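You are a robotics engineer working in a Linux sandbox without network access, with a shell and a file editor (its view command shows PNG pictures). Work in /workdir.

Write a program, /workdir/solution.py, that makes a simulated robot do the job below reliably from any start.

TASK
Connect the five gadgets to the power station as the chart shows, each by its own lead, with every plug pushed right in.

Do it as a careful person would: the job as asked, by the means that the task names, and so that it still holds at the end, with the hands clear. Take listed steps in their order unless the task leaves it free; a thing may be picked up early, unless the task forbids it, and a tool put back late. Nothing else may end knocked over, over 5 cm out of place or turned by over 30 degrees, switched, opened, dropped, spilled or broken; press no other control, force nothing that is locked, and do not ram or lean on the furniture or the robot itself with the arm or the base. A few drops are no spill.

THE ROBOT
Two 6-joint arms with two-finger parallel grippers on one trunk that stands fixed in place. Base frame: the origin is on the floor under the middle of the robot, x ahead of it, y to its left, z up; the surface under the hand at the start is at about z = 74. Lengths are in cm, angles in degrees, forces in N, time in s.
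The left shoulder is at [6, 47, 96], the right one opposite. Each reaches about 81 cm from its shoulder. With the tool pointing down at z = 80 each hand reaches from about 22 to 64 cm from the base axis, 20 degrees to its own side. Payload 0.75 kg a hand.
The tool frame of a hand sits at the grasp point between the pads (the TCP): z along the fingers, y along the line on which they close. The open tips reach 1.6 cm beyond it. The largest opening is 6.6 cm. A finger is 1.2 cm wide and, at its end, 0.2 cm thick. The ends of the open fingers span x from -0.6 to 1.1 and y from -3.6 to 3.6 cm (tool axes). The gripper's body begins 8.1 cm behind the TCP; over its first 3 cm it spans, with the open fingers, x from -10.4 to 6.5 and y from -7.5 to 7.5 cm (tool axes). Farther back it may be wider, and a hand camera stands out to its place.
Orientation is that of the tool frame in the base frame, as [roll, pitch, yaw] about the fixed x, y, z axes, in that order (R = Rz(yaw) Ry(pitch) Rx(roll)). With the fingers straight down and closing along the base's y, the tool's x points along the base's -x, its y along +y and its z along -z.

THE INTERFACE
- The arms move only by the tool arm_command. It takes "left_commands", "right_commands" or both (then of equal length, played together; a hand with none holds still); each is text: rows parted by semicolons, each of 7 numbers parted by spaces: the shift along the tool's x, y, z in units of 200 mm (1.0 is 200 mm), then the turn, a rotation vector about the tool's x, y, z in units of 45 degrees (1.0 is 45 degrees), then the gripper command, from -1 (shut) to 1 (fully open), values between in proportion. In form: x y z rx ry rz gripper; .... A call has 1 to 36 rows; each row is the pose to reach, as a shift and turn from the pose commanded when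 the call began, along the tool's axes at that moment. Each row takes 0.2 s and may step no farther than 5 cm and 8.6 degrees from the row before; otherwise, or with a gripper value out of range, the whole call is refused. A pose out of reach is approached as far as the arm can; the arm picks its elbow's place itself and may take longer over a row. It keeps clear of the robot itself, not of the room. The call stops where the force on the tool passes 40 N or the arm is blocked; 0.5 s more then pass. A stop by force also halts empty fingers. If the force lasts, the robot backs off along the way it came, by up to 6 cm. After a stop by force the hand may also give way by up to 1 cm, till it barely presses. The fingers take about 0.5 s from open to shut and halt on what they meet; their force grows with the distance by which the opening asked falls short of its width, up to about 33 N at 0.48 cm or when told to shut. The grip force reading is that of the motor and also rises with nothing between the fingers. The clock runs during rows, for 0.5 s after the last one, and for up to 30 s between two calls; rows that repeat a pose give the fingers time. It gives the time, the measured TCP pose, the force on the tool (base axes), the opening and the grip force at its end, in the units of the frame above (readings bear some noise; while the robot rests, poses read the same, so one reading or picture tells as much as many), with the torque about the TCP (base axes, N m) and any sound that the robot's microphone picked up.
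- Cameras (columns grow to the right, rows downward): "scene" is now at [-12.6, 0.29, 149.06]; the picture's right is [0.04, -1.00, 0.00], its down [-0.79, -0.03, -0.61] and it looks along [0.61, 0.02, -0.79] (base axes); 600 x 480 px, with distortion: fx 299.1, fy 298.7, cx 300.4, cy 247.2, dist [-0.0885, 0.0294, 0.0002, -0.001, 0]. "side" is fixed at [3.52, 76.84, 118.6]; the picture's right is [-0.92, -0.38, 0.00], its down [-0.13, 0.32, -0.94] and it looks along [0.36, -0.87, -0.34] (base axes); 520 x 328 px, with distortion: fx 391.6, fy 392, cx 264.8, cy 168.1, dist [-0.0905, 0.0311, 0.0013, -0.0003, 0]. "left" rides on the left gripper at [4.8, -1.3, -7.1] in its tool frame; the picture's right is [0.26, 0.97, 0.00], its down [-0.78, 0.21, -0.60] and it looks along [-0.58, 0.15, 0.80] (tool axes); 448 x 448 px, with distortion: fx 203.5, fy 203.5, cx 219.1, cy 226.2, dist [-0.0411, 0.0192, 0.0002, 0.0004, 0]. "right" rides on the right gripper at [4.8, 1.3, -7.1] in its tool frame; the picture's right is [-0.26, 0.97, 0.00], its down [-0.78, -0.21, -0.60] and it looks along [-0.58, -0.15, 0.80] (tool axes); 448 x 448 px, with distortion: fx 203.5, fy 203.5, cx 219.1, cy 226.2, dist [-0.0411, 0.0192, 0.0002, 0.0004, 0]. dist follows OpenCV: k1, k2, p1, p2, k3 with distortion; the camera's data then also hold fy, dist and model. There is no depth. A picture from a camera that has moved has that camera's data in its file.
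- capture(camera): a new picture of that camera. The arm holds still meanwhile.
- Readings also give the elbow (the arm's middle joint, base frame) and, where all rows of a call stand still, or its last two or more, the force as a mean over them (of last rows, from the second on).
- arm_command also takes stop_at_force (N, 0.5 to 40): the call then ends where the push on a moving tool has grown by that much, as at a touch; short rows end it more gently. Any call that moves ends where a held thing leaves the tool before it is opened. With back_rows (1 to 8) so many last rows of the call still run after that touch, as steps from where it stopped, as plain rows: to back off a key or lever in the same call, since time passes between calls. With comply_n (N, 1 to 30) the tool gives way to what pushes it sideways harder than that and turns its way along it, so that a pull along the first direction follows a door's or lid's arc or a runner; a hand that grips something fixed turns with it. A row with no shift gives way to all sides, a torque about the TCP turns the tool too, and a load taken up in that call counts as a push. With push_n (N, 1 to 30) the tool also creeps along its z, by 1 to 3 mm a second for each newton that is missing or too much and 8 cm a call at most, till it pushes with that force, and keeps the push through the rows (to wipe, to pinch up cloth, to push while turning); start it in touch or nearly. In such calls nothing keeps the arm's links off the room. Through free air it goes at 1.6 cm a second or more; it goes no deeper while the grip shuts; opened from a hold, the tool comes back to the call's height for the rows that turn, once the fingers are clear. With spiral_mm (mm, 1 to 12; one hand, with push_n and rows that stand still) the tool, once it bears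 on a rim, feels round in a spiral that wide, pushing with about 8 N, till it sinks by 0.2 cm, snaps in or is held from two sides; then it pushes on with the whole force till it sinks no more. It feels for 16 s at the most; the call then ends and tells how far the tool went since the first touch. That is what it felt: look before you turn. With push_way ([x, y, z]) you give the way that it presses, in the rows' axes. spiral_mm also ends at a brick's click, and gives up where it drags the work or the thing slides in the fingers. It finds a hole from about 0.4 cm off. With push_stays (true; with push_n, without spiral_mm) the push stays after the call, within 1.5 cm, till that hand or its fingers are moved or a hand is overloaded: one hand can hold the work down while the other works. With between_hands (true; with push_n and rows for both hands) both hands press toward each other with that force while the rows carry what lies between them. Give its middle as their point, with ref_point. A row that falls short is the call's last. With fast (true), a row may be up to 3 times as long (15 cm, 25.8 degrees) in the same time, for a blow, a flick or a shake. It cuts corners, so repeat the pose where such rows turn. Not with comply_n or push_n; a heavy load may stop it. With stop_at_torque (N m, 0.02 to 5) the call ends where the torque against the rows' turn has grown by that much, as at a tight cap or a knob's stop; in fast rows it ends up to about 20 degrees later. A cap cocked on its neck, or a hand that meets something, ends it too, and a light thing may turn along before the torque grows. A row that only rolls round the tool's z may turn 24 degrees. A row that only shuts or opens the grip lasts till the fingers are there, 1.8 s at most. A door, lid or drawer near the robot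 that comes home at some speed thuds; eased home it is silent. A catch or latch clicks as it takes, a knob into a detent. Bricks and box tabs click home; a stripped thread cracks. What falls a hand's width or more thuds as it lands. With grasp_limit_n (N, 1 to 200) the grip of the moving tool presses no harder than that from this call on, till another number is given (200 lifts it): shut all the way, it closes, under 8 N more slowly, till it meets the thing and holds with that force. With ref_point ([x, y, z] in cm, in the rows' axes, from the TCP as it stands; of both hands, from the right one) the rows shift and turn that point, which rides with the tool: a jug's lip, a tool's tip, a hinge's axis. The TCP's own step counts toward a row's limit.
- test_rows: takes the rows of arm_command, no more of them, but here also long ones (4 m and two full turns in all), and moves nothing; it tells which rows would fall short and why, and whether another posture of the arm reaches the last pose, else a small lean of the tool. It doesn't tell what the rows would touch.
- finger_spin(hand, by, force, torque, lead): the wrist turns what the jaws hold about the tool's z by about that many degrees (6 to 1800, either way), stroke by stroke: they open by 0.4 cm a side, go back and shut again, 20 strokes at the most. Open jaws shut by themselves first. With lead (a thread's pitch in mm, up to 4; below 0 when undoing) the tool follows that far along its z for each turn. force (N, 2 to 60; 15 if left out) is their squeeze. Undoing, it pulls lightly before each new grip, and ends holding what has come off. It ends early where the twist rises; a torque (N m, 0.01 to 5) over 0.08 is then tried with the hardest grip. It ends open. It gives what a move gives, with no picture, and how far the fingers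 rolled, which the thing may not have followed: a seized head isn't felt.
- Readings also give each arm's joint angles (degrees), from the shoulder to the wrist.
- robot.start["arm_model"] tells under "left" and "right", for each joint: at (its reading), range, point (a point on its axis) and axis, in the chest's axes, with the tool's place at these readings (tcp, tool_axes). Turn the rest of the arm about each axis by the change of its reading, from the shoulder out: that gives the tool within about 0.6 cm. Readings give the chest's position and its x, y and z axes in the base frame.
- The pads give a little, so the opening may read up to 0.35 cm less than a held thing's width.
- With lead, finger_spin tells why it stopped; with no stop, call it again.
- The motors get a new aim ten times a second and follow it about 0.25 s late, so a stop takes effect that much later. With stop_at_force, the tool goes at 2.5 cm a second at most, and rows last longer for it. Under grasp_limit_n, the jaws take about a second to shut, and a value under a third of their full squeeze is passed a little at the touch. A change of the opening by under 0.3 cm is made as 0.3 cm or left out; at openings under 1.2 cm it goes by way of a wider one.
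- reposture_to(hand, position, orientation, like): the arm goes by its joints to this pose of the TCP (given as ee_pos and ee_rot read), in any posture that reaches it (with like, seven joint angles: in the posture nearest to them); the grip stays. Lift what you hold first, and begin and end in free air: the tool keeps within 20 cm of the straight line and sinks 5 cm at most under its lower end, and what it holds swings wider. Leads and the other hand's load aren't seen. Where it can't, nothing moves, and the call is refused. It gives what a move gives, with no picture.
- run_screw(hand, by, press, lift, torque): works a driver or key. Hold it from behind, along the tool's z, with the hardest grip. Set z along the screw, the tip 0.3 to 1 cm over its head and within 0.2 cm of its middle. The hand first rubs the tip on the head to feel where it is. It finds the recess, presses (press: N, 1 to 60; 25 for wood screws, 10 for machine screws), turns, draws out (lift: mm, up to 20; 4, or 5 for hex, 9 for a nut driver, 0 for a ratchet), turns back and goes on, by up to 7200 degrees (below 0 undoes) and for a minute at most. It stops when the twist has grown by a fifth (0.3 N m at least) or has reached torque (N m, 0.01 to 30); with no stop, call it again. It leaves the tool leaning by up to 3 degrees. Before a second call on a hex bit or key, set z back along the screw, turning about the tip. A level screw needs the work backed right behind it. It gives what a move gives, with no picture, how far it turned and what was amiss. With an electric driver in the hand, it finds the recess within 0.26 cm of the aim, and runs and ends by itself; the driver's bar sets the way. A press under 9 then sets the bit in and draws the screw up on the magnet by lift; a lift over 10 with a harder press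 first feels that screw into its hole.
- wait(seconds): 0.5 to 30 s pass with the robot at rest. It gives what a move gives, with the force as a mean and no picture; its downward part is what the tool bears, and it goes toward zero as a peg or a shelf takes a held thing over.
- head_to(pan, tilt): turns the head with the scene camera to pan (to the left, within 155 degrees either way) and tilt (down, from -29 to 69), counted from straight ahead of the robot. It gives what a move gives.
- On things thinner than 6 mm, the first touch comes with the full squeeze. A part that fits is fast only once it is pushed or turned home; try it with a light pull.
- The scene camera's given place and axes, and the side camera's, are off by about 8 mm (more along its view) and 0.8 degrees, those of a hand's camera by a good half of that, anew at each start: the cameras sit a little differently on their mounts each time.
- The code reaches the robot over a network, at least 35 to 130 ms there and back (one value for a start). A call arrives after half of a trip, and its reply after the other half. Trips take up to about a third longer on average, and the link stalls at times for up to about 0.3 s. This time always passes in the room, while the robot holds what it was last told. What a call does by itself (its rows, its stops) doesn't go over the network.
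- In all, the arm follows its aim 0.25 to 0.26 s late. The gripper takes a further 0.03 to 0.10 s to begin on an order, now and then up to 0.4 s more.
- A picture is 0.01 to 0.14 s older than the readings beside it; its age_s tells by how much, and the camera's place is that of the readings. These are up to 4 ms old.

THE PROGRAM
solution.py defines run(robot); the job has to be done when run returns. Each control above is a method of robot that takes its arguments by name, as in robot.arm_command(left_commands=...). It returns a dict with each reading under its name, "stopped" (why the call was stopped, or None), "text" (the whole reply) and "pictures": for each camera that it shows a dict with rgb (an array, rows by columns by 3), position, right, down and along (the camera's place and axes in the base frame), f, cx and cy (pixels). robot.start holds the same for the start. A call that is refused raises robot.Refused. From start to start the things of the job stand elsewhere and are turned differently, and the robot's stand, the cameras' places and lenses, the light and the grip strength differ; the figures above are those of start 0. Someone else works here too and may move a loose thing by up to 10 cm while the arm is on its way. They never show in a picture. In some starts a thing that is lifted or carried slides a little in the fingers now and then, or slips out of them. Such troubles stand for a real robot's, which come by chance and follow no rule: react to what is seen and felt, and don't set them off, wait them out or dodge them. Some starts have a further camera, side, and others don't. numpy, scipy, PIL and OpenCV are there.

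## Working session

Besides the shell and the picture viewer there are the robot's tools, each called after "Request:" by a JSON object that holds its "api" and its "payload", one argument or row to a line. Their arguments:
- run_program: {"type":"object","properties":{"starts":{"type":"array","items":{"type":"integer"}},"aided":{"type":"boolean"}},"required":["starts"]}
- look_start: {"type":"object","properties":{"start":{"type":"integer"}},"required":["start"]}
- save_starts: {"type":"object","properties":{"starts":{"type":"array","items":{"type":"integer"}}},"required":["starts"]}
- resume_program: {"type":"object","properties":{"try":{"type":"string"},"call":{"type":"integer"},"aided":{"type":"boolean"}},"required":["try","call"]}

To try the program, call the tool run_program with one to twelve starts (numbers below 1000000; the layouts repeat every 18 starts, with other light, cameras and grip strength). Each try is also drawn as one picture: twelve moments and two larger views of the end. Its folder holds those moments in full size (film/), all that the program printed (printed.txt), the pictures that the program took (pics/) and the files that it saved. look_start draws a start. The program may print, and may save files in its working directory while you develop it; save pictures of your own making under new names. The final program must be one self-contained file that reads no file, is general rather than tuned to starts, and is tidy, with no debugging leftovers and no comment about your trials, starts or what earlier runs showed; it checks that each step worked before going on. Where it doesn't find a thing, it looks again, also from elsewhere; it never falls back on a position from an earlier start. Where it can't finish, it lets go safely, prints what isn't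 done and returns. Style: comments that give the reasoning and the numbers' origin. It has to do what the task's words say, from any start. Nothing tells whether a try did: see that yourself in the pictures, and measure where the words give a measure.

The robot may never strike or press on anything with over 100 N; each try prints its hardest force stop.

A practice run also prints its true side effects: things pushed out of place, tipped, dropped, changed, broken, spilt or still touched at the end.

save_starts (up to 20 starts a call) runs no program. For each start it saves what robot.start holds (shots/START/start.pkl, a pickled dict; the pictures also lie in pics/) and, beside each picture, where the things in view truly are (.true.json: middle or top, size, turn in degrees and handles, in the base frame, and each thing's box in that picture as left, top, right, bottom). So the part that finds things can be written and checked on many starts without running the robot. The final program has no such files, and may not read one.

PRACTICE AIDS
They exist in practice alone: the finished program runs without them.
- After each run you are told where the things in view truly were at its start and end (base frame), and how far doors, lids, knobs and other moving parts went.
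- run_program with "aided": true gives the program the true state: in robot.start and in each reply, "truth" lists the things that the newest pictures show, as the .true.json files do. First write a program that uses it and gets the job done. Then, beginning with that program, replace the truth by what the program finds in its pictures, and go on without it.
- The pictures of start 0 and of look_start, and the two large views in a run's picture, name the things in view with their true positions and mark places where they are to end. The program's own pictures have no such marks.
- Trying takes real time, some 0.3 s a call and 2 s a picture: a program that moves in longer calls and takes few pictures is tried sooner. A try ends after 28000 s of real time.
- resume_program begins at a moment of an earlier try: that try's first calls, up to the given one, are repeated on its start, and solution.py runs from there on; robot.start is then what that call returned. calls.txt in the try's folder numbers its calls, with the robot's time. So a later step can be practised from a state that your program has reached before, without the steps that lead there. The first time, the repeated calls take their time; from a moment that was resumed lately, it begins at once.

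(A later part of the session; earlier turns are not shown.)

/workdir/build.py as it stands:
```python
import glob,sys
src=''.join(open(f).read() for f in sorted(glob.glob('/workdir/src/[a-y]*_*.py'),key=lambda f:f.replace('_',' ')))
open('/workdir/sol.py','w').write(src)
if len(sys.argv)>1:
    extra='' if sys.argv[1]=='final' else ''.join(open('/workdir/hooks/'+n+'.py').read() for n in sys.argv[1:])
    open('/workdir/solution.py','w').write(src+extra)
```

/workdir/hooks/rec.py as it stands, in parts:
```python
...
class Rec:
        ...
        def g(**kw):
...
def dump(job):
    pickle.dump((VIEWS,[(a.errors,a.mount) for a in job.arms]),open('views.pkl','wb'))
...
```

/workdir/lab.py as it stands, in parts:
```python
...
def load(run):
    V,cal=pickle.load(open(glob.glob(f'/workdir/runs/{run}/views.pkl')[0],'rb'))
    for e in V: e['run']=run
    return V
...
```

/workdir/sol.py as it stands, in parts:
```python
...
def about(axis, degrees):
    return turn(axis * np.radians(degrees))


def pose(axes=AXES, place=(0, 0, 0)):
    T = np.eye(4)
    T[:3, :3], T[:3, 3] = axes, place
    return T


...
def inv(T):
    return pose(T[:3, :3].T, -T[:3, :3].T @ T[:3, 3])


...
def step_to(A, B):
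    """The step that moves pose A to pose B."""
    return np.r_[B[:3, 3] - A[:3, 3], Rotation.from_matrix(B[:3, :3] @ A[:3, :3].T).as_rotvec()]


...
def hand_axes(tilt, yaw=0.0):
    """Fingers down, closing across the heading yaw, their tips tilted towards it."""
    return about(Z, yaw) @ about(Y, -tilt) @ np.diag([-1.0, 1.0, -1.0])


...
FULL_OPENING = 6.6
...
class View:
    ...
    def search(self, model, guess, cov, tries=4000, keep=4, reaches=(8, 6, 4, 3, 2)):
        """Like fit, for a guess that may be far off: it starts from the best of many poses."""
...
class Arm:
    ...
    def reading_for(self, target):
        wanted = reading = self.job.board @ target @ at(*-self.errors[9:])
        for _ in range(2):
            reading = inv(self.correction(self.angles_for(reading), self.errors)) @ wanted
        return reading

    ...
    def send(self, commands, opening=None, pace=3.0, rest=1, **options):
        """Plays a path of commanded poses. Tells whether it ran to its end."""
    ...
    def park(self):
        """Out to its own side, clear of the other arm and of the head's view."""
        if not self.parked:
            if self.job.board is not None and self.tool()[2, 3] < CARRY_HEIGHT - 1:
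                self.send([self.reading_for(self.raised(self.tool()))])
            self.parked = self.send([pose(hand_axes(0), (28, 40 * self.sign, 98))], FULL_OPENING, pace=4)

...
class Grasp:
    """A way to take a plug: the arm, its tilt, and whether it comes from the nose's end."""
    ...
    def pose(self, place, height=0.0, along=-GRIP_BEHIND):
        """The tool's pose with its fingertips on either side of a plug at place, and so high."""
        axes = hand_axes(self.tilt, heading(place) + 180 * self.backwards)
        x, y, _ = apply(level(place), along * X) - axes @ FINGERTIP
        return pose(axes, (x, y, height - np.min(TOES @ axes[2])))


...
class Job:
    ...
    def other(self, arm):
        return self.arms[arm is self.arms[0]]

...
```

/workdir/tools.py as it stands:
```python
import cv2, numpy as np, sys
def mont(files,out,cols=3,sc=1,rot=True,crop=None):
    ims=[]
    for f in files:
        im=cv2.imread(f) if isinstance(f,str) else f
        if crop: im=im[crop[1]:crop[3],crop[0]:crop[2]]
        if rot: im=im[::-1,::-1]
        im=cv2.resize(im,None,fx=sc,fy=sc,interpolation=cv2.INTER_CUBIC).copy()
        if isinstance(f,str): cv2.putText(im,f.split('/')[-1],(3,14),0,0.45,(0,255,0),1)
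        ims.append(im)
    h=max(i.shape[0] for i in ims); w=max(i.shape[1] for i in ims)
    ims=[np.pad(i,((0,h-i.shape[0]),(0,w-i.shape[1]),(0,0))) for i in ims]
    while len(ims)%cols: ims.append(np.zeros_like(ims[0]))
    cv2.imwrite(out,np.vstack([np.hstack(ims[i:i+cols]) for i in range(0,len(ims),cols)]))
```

View /workdir/tmp/b.png

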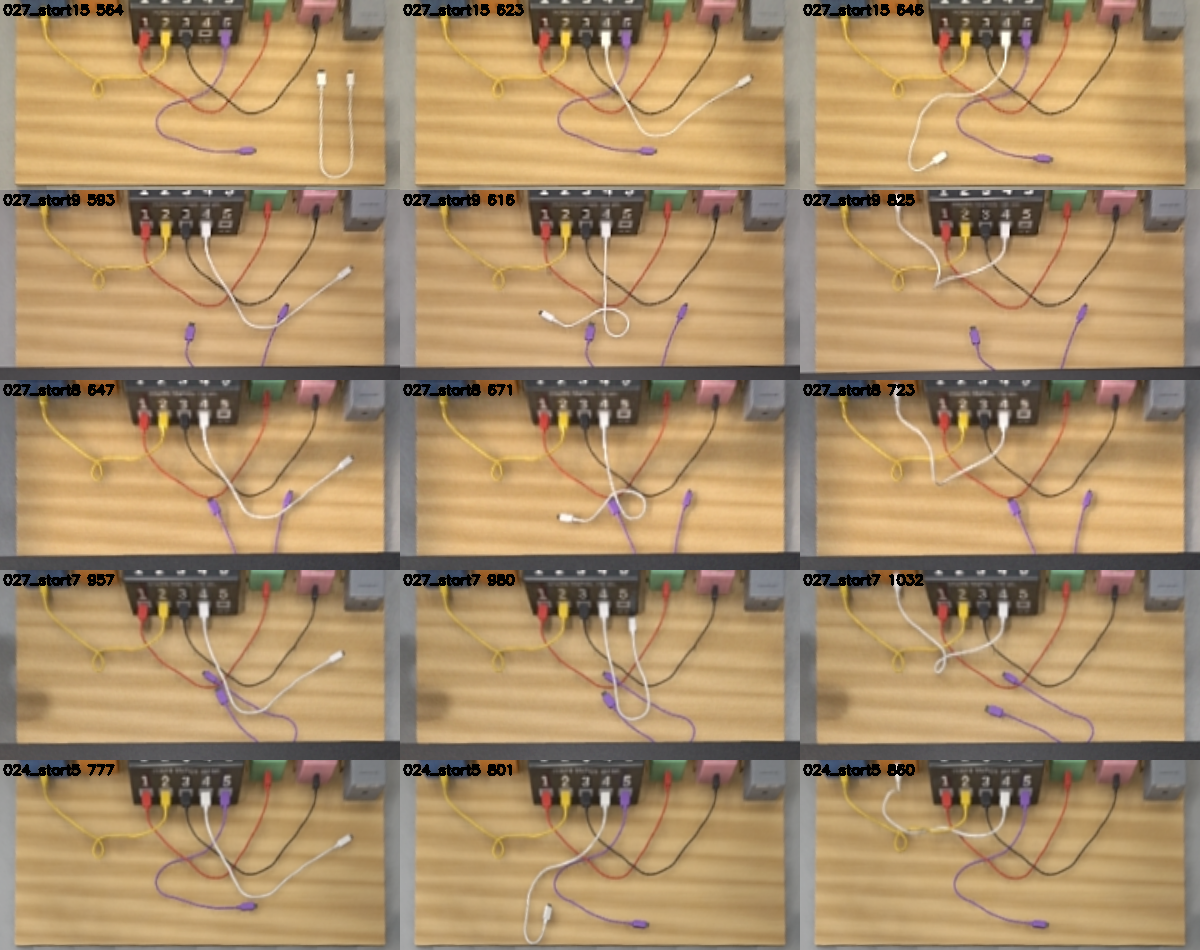

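```bash
cd /workdir; for r in 027_start1 027_start15 027_start7 024_start5 024_start0; do grep -A12 'direct yellow wide' runs/$r/log.txt | grep 'nudge\|floor\|STOP' | cut -c1-120| head -3; done; awk -F'[][]' '$2>=616 && $2<=740' runs/027_start6/log.txt | grep 'nudge\|STOP\|floor\|heard\|Setb' | cut -c1-120 | head -24; cat fing3.py | head -40; ls runs/027_start6/film
```

```text
[470] nudge [-0.01 -0.01  0.    0.33  0.06  0.02]
[471] nudge [ 0.06 -0.15  0.23 -0.24 -0.24  0.13]
[472] floor [-2.5   0.01] -0.1 -0.08
[466] nudge [-0.12 -0.05 -0.02 -0.26  0.23  0.02]
[467] nudge [-0.15  0.21 -0.32  0.51  0.34  0.  ]
[468] floor [-2.5 -0. ] -0.17 -0.09
[442] nudge [-0.2   0.11 -0.15  0.25  0.37 -0.08]
[443] nudge [-0.03 -0.04 -0.05 -0.03  0.06 -0.03]
[444] floor [-2.5  0. ] -0.2 -0.21
[584] nudge [-0.22  0.17  0.27 -0.08 -0.01 -0.37] [-0.21 -1.18  1.07 -0.24 -0.57 -0.22]
[585] nudge [ 0.19 -0.33  0.34 -0.73 -0.55  0.02] [-0.21 -1.    0.48 -0.42 -0.88  0.14]
[586] floor [-2.5   0.01] -0.09 -0.09
[418] nudge [-0.12 -0.06 -0.02  0.16  0.18 -0.22] [-0.35  0.12 -0.89 -0.1   0.35 -0.77]
[419] nudge [ 0.11  0.22 -0.01  0.08  0.16  0.19] [-0.64  0.06 -0.79 -0.1   0.44 -0.77]
[420] floor [-2.5  0. ] -0.19 -0.19
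[623] nudge [-0.17  0.2  -0.43  0.72  0.71 -0.  ]
[624] nudge [ 0.09 -0.21  0.39 -0.61 -0.25  0.09]
[625] floor [-2.5 -0. ] -0.19 -0.08
[630] nudge [-0.2  -0.27 -0.4  -0.47  0.31 -0.19]
[632] nudge [-0.23 -0.28 -1.03 -0.39  0.3   0.56]
[633] nudge [-0.23 -0.26 -1.63 -0.39  0.3   0.56]
[634] nudge [-0.22 -0.24 -2.13 -0.39  0.3   0.56]
[635] nudge [-0.22 -0.23 -2.14 -0.39  0.3   0.56]
[636] nudge [-0.21 -0.19 -2.25 -0.31  0.28  0.61]
[638] Setback the left hand met something on the board
[650] nudge [ 0.19 -0.09  0.32 -0.43 -0.35  0.19]
[651] nudge [-0.08  0.14 -0.1   0.22  0.5   0.18]
[652] floor [-2.5  0. ] -0.18 -0.06
[657] nudge [ 0.43 -0.22 -0.54 -0.19 -0.12  0.13]
[659] nudge [ 0.41 -0.15 -1.24 -0.1  -0.13  0.6 ]
[660] nudge [ 0.4  -0.14 -1.85 -0.1  -0.13  0.6 ]
[661] nudge [ 0.39 -0.13 -2.35 -0.1  -0.13  0.6 ]
[662] nudge [ 0.38 -0.12 -2.35 -0.1  -0.13  0.6 ]
[663] nudge [ 0.39 -0.12 -2.43 -0.1  -0.13  0.6 ]
[665] Setback the left hand met something on the board
[677] nudge [-0.14 -0.12  0.02 -0.36  0.05  0.03]
[678] nudge [-0.11 -0.01  0.02  0.15  0.08  0.13]
[679] floor [-2.5  0. ] -0.18 -0.05
[681] heard: pop
from fing import *
from tools import mont
from dev import RM
Rs={'left':[],'right':[]}
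for s in range(18):
    d=pickle.load(open(f'shots/{s}/start.pkl','rb'))
    for c in Rs: Rs[c].append(inv(pose(RM(d[c+'_ee_rot']),d[c+'_ee_pos']))@View(d['pictures'][c]).given)
for c in Rs: print(np.median(Rs[c],0).round(4).tolist(), np.degrees(Rot.from_matrix(ortho(np.median(Rs[c],0)[:3,:3])@mount(c)[:3,:3].T).as_rotvec()))
q,X=pickle.load(open('tmp/fing.pkl','rb'))
ims=[]
for k,(st,h,vs) in enumerate(DATA):
    v,gap=vs[[3,3,3,2,0,1,3,3][k]]; im=(255*(v.rgb[:,:,::-1]/255.)**0.55).astype(np.uint8).copy()
    M=mount(h); M=pose(rotv(X[k,3:])@M[:3,:3],M[:3,3]+X[k,:3])
    m=finger_mask(v,M,gap,0); im[cv2.morphologyEx(m,cv2.MORPH_GRADIENT,np.ones((2,2)))>0]=(0,255,0)
    ims.append(im[140:])
mont(ims,'tmp/b.png',4,1,rot=False)
00_0s.png
01_208s.png
02_880s.png
03_1234s.png
04_1528s.png
05_1733s.png
06_1974s.png
07_2153s.png
08_2407s.png
09_2594s.png
10_2770s.png
11_2838s.png
```

```bash
cd /workdir; grep 'STOP\|out of reach' runs/027_start6/log.txt | cut -c1-260 | head -8;  awk -F'[][]' '$2>=616 && $2<=640' runs/027_start6/log.txt | grep -v 'housing\|board' | cut -c1-150;  awk -F'[][]' '$2>=1710 && $2<=1740' runs/027_start6/log.txt | grep -v 'housing\|board ' | cut -c1-250; sed -n 630,640p runs/027_start6/calls.txt; cat start0/pics/000_side.json | head -c 600
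```

```text
[143] STOP stopped in row 3 (left hand): the force on the tool passed its limit at 40 N (the readings are from after the stop); the commanded pose is now the measured one
[196] STOP stopped in row 3 (right hand): the force on the tool passed its limit at 40 N (the readings are from after the stop); the commanded pose is now the measured one
[531] STOP stopped in row 4 (left hand): the force on the tool passed its limit at 40 N (the readings are from after the stop); the commanded pose is now the measured one
[630] left hand out of reach, approached as far as the arm can: row 1 (row 1: the arm would meet the robot's body; short by 0.6 cm and 0.0 degrees)
[632] left hand out of reach, approached as far as the arm can: row 1 (row 1: the arm would meet the robot's body; short by 1.2 cm and 1.0 degrees)
[633] left hand out of reach, approached as far as the arm can: row 1 (row 1: the arm would meet the robot's body; short by 1.7 cm and 1.0 degrees)
[634] left hand out of reach, approached as far as the arm can: row 1 (row 1: the arm would meet the robot's body; short by 2.2 cm and 1.0 degrees)
[635] left hand out of reach, approached as far as the arm can: row 1 (row 1: the arm would meet the robot's body; short by 2.2 cm and 1.0 degrees)
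[616] overview 255 354
[616] survey whw -15,-15 -60 | whf -2,-29 -14 | puf -13,-9 -78 B [43.2  3.3] -1
[618] patch [('wide', 0.91), ('flat', 0.57), ('flat', 0.53), ('wide', 0.47)] [-14.64 -15.17   0.46] -11.74
[618] patch [('wide', 0.15), ('flat', 0.15), ('flat', 0.14), ('wide', -0.0)] [-21.37 -16.36   0.45] 59.15
[618] spot err [-0.01  0.09 -0.04] -2 89 [74.9, 75.9]
[618] direct white wide plug left 30 3.09
[621] socket 73 79 [ 0.06  0.17 -0.11  0.12 -0.07  0.09] [0.02 0.01 0.02]
[623] nudge [-0.17  0.2  -0.43  0.72  0.71 -0.  ]
[624] nudge [ 0.09 -0.21  0.39 -0.61 -0.25  0.09]
[625] floor [-2.5 -0. ] -0.19 -0.08
[628] patch [('wide', 0.91), ('flat', 0.64), ('flat', 0.34), ('wide', 0.32)] [-14.74 -15.01   0.41] -10.03
[628] spot err [-0.11  0.25 -0.09] 0 89 [74.9, 75.9]
[628] cords white wide plug 2.0
[630] left hand out of reach, approached as far as the arm can: row 1 (row 1: the arm would meet the robot's body; short by 0.6 cm and 0.0 degrees)
[630] nudge [-0.2  -0.27 -0.4  -0.47  0.31 -0.19]
[631] low 46 51 [-0.01 -0.   -0.04 -0.07  3.74  0.72] err [-0.11  0.25 -0.09] 0 89 [74.9, 75.9]
[632] left hand out of reach, approached as far as the arm can: row 1 (row 1: the arm would meet the robot's body; short by 1.2 cm and 1.0 degrees)
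[632] nudge [-0.23 -0.28 -1.03 -0.39  0.3   0.56]
[633] left hand out of reach, approached as far as the arm can: row 1 (row 1: the arm would meet the robot's body; short by 1.7 cm and 1.0 degrees)
[633] nudge [-0.23 -0.26 -1.63 -0.39  0.3   0.56]
[634] left hand out of reach, approached as far as the arm can: row 1 (row 1: the arm would meet the robot's body; short by 2.2 cm and 1.0 degrees)
[634] nudge [-0.22 -0.24 -2.13 -0.39  0.3   0.56]
[635] left hand out of reach, approached as far as the arm can: row 1 (row 1: the arm would meet the robot's body; short by 2.2 cm and 1.0 degrees)
[635] nudge [-0.22 -0.23 -2.14 -0.39  0.3   0.56]
[636] left hand out of reach, approached as far as the arm can: row 1 (row 1: the arm would meet the robot's body; short by 2.2 cm and 1.0 degrees)
[636] nudge [-0.21 -0.19 -2.25 -0.31  0.28  0.61]
[638] left hand out of reach, approached as far as the arm can: row 1 (row 1: the arm would meet the robot's body; short by 0.4 cm and 0.0 degrees)
[1710] overview 255 354
[1710] survey yew 4,12 35 | whw -15,-15 -8 | whf -15,-20 -45 B [43.3  3.3] -1
[1712] patch [('flat', 0.93), ('wide', 0.79), ('flat', 0.62), ('wide', 0.61)] [-14.93 -20.11   0.39] -37.33
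[1712] patch [('wide', 0.8), ('wide', 0.78), ('flat', 0.67), ('flat', 0.54)] [-14.24 -14.41   0.43] -34.22
[1712] patch [('flat', 0.39), ('wide', 0.35), ('flat', 0.24), ('wide', 0.11)] [-21.46 -20.91   0.65] 86.38
[1712] spot err [ 0.22 -0.04 -0.11] 0 88 [74.9, 75.9]
[1712] direct white small plug left 37 3.36
[1715] socket 64 74 [ 0.05  0.12  0.11  0.2  -0.08  0.31] [0.03 0.01 0.01]
[1717] nudge [ 0.04  0.06  0.04  0.38 -0.27 -0.26]
[1718] nudge [-0.21  0.11 -0.16  0.25  0.61  0.27]
[1719] floor [-2.5  -0.01] -0.03 -0.14
[1722] patch [('flat', 0.97), ('wide', 0.75), ('wide', 0.55), ('flat', 0.51)] [-15.08 -19.76   0.34] -36.89
[1722] spot err [ 0.07  0.3  -0.16] 0 88 [74.9, 75.9]
[1722] cords white small plug 2.0
[1724] left hand out of reach, approached as far as the arm can: row 1 (row 1: the arm would meet the robot's body; short by 1.3 cm and 0.0 degrees)
[1724] nudge [-0.31 -0.01 -1.21  0.34 -0.08  0.11]
[1725] low 39 45 [ 0.05  0.04 -0.05  1.48  0.32  0.45] err [ 0.07  0.3  -0.16] 0 88 [74.9, 75.9]
[1726] left hand out of reach, approached as far as the arm can: row 1 (row 1: the arm would meet the robot's body; short by 1.8 cm and 1.0 degrees)
[1726] nudge [-0.25  0.03 -1.87  0.34 -0.07  0.59]
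[1727] left hand out of reach, approached as far as the arm can: row 1 (row 1: the arm would meet the robot's body; short by 2.4 cm and 1.0 degrees)
[1727] nudge [-0.24  0.02 -2.43  0.34 -0.07  0.6 ]
[1728] left hand out of reach, approached as far as the arm can: row 1 (row 1: the arm would meet the robot's body; short by 3.0 cm and 1.0 degrees)
[1728] nudge [-0.23 -0.01 -2.9   0.29 -0.16  0.69]
[1729] left hand out of reach, approached as far as the arm can: row 1 (row 1: the arm would meet the robot's body; short by 2.7 cm and 1.0 degrees)
[1729] nudge [-0.22  0.   -2.88  0.22 -0.11  0.63]
[1730] left hand out of reach, approached as far as the arm can: row 1 (row 1: the arm would meet the robot's body; short by 3.0 cm and 1.0 degrees)
[1730] nudge [-0.21 -0.01 -2.95  0.22 -0.11  0.63]
[1732] left hand out of reach, approached as far as the arm can: row 1 (row 1: the arm would meet the robot's body; short by 0.4 cm and 0.0 degrees)
[1732] Setback the left hand met something on the board
[1735] CK {}
[1737] overview 255 354
[1737] survey yew 4,12 35 | whw -14,-14 -34 | whf -15,-20 -36 B [43.3  3.3] -1
[1739] patch [('flat', 0.94), ('wide', 0.8), ('wide', 0.61), ('flat', 0.57)] [-14.96 -20.1    0.4 ] -37.14
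[1739] patch [('wide', 0.81), ('wide', 0.79), ('flat', 0.64), ('flat', 0.56)] [-14.27 -14.4    0.43] -33.72
[1739] patch [('flat', 0.38), ('wide', 0.33), ('flat', 0.1), ('wide', 0.09)] [-21.48 -21.87   0.65] -91.2
[1739] spot err [ 0.19 -0.04 -0.1 ] 0 88 [74.9, 75.9]
[1739] direct white small plug left 37 3.38
630 825.3 s arm_command
631 825.3 s capture
632 826.1 s arm_command
633 826.9 s arm_command
634 827.6 s arm_command
635 828.4 s arm_command
636 829.1 s arm_command
637 831.7 s arm_command
638 832.5 s arm_command
639 834.2 s arm_command
640 835.4 s arm_command
{"position": [3.52, 76.84, 118.6], "right": [-0.9243, -0.3816, 0.0], "down": [-0.1315, 0.3186, -0.9387], "along": [0.3582, -0.8677, -0.3447], "f": 391.6, "cx": 264.8, "cy": 168.1, "fy": 392.0, "dist": [-0.0905, 0.0311, 0.0013, -0.0003, 0], "model": "radial", "age_s": 0.093}
```

View /workdir/runs/027_start6/film.png

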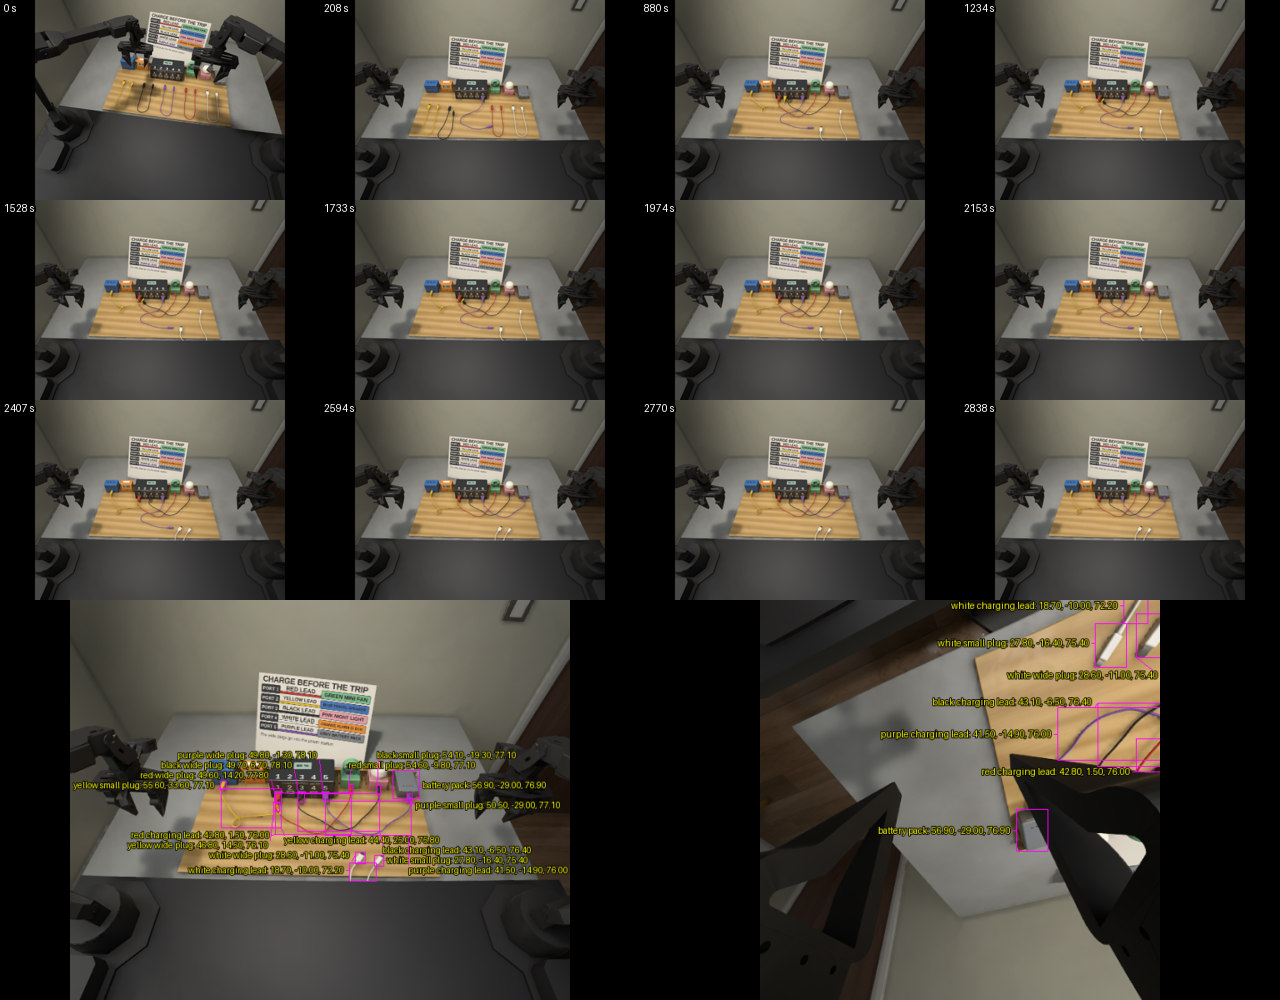

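```bash
cd /workdir; cat > hooks/bodymap.py <<'E'

import re
def run(robot):
    job=Job(Rec(robot)); job.board=np.eye(4); out=[]
    for arm in job.arms: arm.park()
    print(robot.start['chest position'])
    for arm in job.arms:
        job.other(arm).park()
        arm.send([pose(hand_axes(0),(38,15*arm.sign,95))],FULL_OPENING,pace=4)
        for y,tilt,yaw in itertools.product((-8,10,30),(0,15,26,37),(-120,-75,-40,0,40,75)):
            y*=arm.sign; yaw*=arm.sign
            xs=np.arange(40,14,-1.0); g=Grasp(arm,tilt)
            rows=[step_to(np.eye(4),inv(arm.command)@g.pose(pose(about(Z,yaw),(x,y,0)),74.9,0)) for x in xs]
            text=';'.join(' '.join(f'{v:.5f}' for v in (*r[:3]/20,*r[3:]*4/np.pi,0)) for r in rows)
            try: t=robot.test_rows(**{f'{arm.side}_commands':text})['text']
            except robot.Refused as e: t='REFUSED '+str(e)
            out.append((arm.side,y,tilt,yaw,t))
    pickle.dump(out,open('body.pkl','wb')); print(out[3][4][:600])
E
python3 build.py rec bodymap
```

```text
(no output)
```

Request:
{"api": "run_program", "payload": {
  "starts": [6],
  "aided": true
}}

```text
start 6: the program ran to its end; ended at 19 s after 149 calls; force stops 0; side effects: none; picture: runs/028_start6/film.png
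truly, at the start (base frame, cm): red charging lead middle [32.4, -10.1, 75.1]; red wide plug middle [43.9, -7.3, 75.3], turned -91.0 degrees; red small plug middle [43.9, -13.1, 75.5], turned -91.0 degrees; yellow charging lead middle [32.9, 30.4, 75.1]; yellow wide plug middle [44.3, 33.2, 75.3], turned -91.0 degrees; yellow small plug middle [44.1, 27.4, 75.3], turned -91.0 degrees; black charging lead middle [32.7, 16.9, 75.1]; black wide plug middle [44.2, 19.7, 75.3], turned -91.0 degrees; black small plug middle [44.1, 13.9, 75.5], turned -91.0 degrees; white charging lead middle [32.3, -23.6, 75.1]; white wide plug middle [43.8, -20.8, 75.3], turned -91.0 degrees; white small plug middle [43.6, -26.6, 75.3], turned -91.0 degrees; purple charging lead middle [32.6, 3.4, 75.1]; purple wide plug middle [44.0, 6.2, 75.3], turned -91.0 degrees; purple small plug middle [43.8, 0.4, 75.3], turned -91.0 degrees; charging board middle [43.1, 3.3, 76.0], turned -91.0 degrees
truly, at the end (base frame, cm): red charging lead middle [32.4, -10.1, 75.1]; red wide plug middle [43.9, -7.3, 75.3], turned -91.0 degrees; red small plug middle [43.9, -13.1, 75.5], turned -91.0 degrees; yellow charging lead middle [32.9, 30.4, 75.1]; yellow wide plug middle [44.3, 33.2, 75.3], turned -91.0 degrees; yellow small plug middle [44.1, 27.4, 75.3], turned -91.0 degrees; black charging lead middle [32.7, 16.9, 75.1]; black wide plug middle [44.2, 19.7, 75.3], turned -91.0 degrees; black small plug middle [44.1, 13.9, 75.5], turned -91.0 degrees; white charging lead middle [32.3, -23.6, 75.1]; white wide plug middle [43.8, -20.8, 75.3], turned -91.0 degrees; white small plug middle [43.6, -26.6, 75.3], turned -91.0 degrees; purple charging lead middle [32.6, 3.4, 75.1]; purple wide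 plug middle [44.0, 6.2, 75.3], turned -91.0 degrees; purple small plug middle [43.8, 0.4, 75.3], turned -91.0 degrees; night light middle [58.5, -19.4, 79.5], turned -91.0 degrees
[0.0, 0.0, 96.0]
left hand would fall short: row 1, 2, 3, 4, 5, 6, 7, 8, 9, 21, 22, 23, 24, 25, 26 (row 1: joint 2 at its end (1 is at the shoulder); short by 6.8 cm and 0.0 degrees; no clear posture reaches the last pose from here)
```

```bash
cd /workdir; cat > tmp/t.py <<'E'
from lab import *
import re
out=pickle.load(open('runs/028_start6/body.pkl','rb'))
from collections import Counter
print(Counter(re.sub(r'[\d.]+','N',m) for o in out for m in re.findall(r'\(row \d+: ([^;]*)',o[4])))
cur=None
for side,y,tilt,yaw,t in out:
    m=re.search(r'row ([\d, ]+) \(',t); bad=set(map(int,m[1].split(','))) if m else set()
    ok=[41-k for k in range(1,27) if k not in bad]
    why=re.search(r'\(row \d+: ([^;]*)',t)
    if (side,y,tilt)!=cur: print(); print(side,y,tilt,end=': '); cur=(side,y,tilt)
    print(f'yaw{yaw}:',(f'{min(ok)}-{max(ok)}' if ok else '--')+('B' if why and 'body' in why[1] else ''),end='  ')
E
./py tmp/t.py
```

```text
Counter({"the arm would meet the robot's body": 107, 'joint N at its end (N is at the shoulder)': 35, "the arm can't take that pose from this posture": 2})

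left -8 0: yaw-120: 24-31  yaw-75: 24-31  yaw-40: 24-31  yaw0: 21-31  yaw40: 24-31  yaw75: 24-31  
left -8 15: yaw-120: 23-36  yaw-75: 25-40B  yaw-40: 25-40B  yaw0: 26-35  yaw40: --  yaw75: --  
left -8 26: yaw-120: 23-38  yaw-75: 26-40B  yaw-40: 27-40B  yaw0: 28-38  yaw40: --  yaw75: --  
left -8 37: yaw-120: 22-40B  yaw-75: 27-40B  yaw-40: 28-40B  yaw0: 29-40B  yaw40: --  yaw75: --  
left 10 0: yaw-120: 24-40B  yaw-75: 24-40B  yaw-40: 24-40B  yaw0: 21-40B  yaw40: 24-40B  yaw75: 24-40B  
left 10 15: yaw-120: 23-40B  yaw-75: 25-40B  yaw-40: 25-40B  yaw0: 27-40B  yaw40: 25-40B  yaw75: 25-40B  
left 10 26: yaw-120: 23-40B  yaw-75: 26-40B  yaw-40: 27-40B  yaw0: 28-40B  yaw40: 27-40B  yaw75: 26-40B  
left 10 37: yaw-120: 22-40B  yaw-75: 27-40B  yaw-40: 28-40B  yaw0: 29-40B  yaw40: 28-40B  yaw75: 27-40B  
left 30 0: yaw-120: 24-40B  yaw-75: 24-40B  yaw-40: 24-40B  yaw0: 21-40B  yaw40: 24-40B  yaw75: 24-40B  
left 30 15: yaw-120: 23-40B  yaw-75: 26-40B  yaw-40: 26-40B  yaw0: 27-40B  yaw40: 25-40B  yaw75: 26-40B  
left 30 26: yaw-120: 23-40B  yaw-75: 26-40B  yaw-40: 28-40  yaw0: 28-40B  yaw40: 27-40B  yaw75: 26-40B  
left 30 37: yaw-120: 22-40B  yaw-75: 27-40B  yaw-40: 32-32  yaw0: 29-40B  yaw40: 29-40B  yaw75: 27-40B  
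right 8 0: yaw120: 24-30  yaw75: 24-30  yaw40: 24-30  yaw0: 21-30  yaw-40: 24-30  yaw-75: 24-30  
right 8 15: yaw120: 23-36  yaw75: 25-40B  yaw40: 25-40B  yaw0: 26-35  yaw-40: --  yaw-75: --  
right 8 26: yaw120: 23-38  yaw75: 26-40B  yaw40: 27-40B  yaw0: 28-39  yaw-40: --  yaw-75: --  
right 8 37: yaw120: 22-39  yaw75: 27-40B  yaw40: 28-40B  yaw0: 29-40B  yaw-40: --  yaw-75: --  
right -10 0: yaw120: 24-40B  yaw75: 24-40B  yaw40: 24-40B  yaw0: 21-40B  yaw-40: 24-40B  yaw-75: 24-40B  
right -10 15: yaw120: 23-40B  yaw75: 25-40B  yaw40: 25-40B  yaw0: 27-40B  yaw-40: 25-40B  yaw-75: 25-40B  
right -10 26: yaw120: 23-40B  yaw75: 26-40B  yaw40: 27-40B  yaw0: 28-40B  yaw-40: 27-40B  yaw-75: 26-40B  
right -10 37: yaw120: 22-40B  yaw75: 27-40B  yaw40: 28-40B  yaw0: 29-40B  yaw-40: 28-40B  yaw-75: 27-40B  
right -30 0: yaw120: 24-40B  yaw75: 24-40B  yaw40: 24-40B  yaw0: 21-40B  yaw-40: 24-40B  yaw-75: 24-40B  
right -30 15: yaw120: 23-40B  yaw75: 26-40B  yaw40: 26-40B  yaw0: 27-40B  yaw-40: 25-40B  yaw-75: 26-40B  
right -30 26: yaw120: 23-40B  yaw75: 26-40B  yaw40: 28-40  yaw0: 28-40B  yaw-40: 27-40B  yaw-75: 27-40B  
right -30 37: yaw120: 22-40B  yaw75: 27-40B  yaw40: 31-34  yaw0: 29-40B  yaw-40: 29-40B  yaw-75: 27-40B  
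```

```bash
cd /workdir; cat > tmp/t.py <<'E'
from lab import *
class R: pass
for run in sorted(glob.glob('runs/027_*')+glob.glob('runs/024_*')):
    k=int(run.split('start')[1]); r=R(); r.start=pickle.load(open(f'shots/{k}/start.pkl','rb')); job=Job(r); job.board=np.eye(4)
    V,cal=pickle.load(open(run+'/views.pkl','rb')); o=[]
    for arm,(e,m) in zip(job.arms,cal):
        arm.errors=e
        for y,t,yaw in ((10,15,0),(-10,28,0),(0,20,-60),(10,15,50),(30,15,0)):
            T=Grasp(arm,t).pose(pose(about(Z,yaw*arm.sign),(28,y*arm.sign,0)),74.9); o.append((arm.reading_for(T)-T)[0,3])
    print(run,np.array(o))
E
./py tmp/t.py
```

```text
runs/024_start0 [0.71 1.   1.08 0.43 0.48 0.6  0.16 0.87 0.38 0.99]
runs/024_start1 [0.84 0.53 0.24 1.07 0.96 0.66 0.78 0.7  0.55 0.62]
runs/024_start12 [ 0.54  0.4   0.42  0.41  0.7  -0.17 -0.46 -0.21 -0.19  0.19]
runs/024_start5 [1.47 1.68 1.33 1.26 1.38 1.5  1.21 0.99 1.32 2.13]
runs/024_start6 [-1.02 -0.88 -0.91 -0.94 -1.33  0.17 -0.1  -0.42  0.21  0.54]
runs/024_start7 [-1.09 -1.12 -1.25 -1.28 -0.98 -2.19 -2.3  -2.06 -2.28 -2.05]
runs/027_start1 [0.87 0.54 0.26 1.09 1.04 0.71 0.83 0.73 0.59 0.66]
runs/027_start15 [-0.87 -0.92 -0.73 -0.9  -0.93 -1.27 -1.6  -1.19 -1.24 -0.98]
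runs/027_start6 [-1.02 -0.89 -0.92 -0.95 -1.31  0.13 -0.09 -0.4   0.16  0.46]
runs/027_start7 [-1.1  -1.13 -1.26 -1.29 -1.   -2.19 -2.3  -2.06 -2.27 -2.06]
runs/027_start8 [-0.19 -0.33 -0.61  0.04 -0.22 -0.96 -1.14 -1.17 -0.64 -1.  ]
runs/027_start9 [1.27 1.1  1.07 1.48 1.26 1.98 1.88 1.98 1.7  2.28]
```

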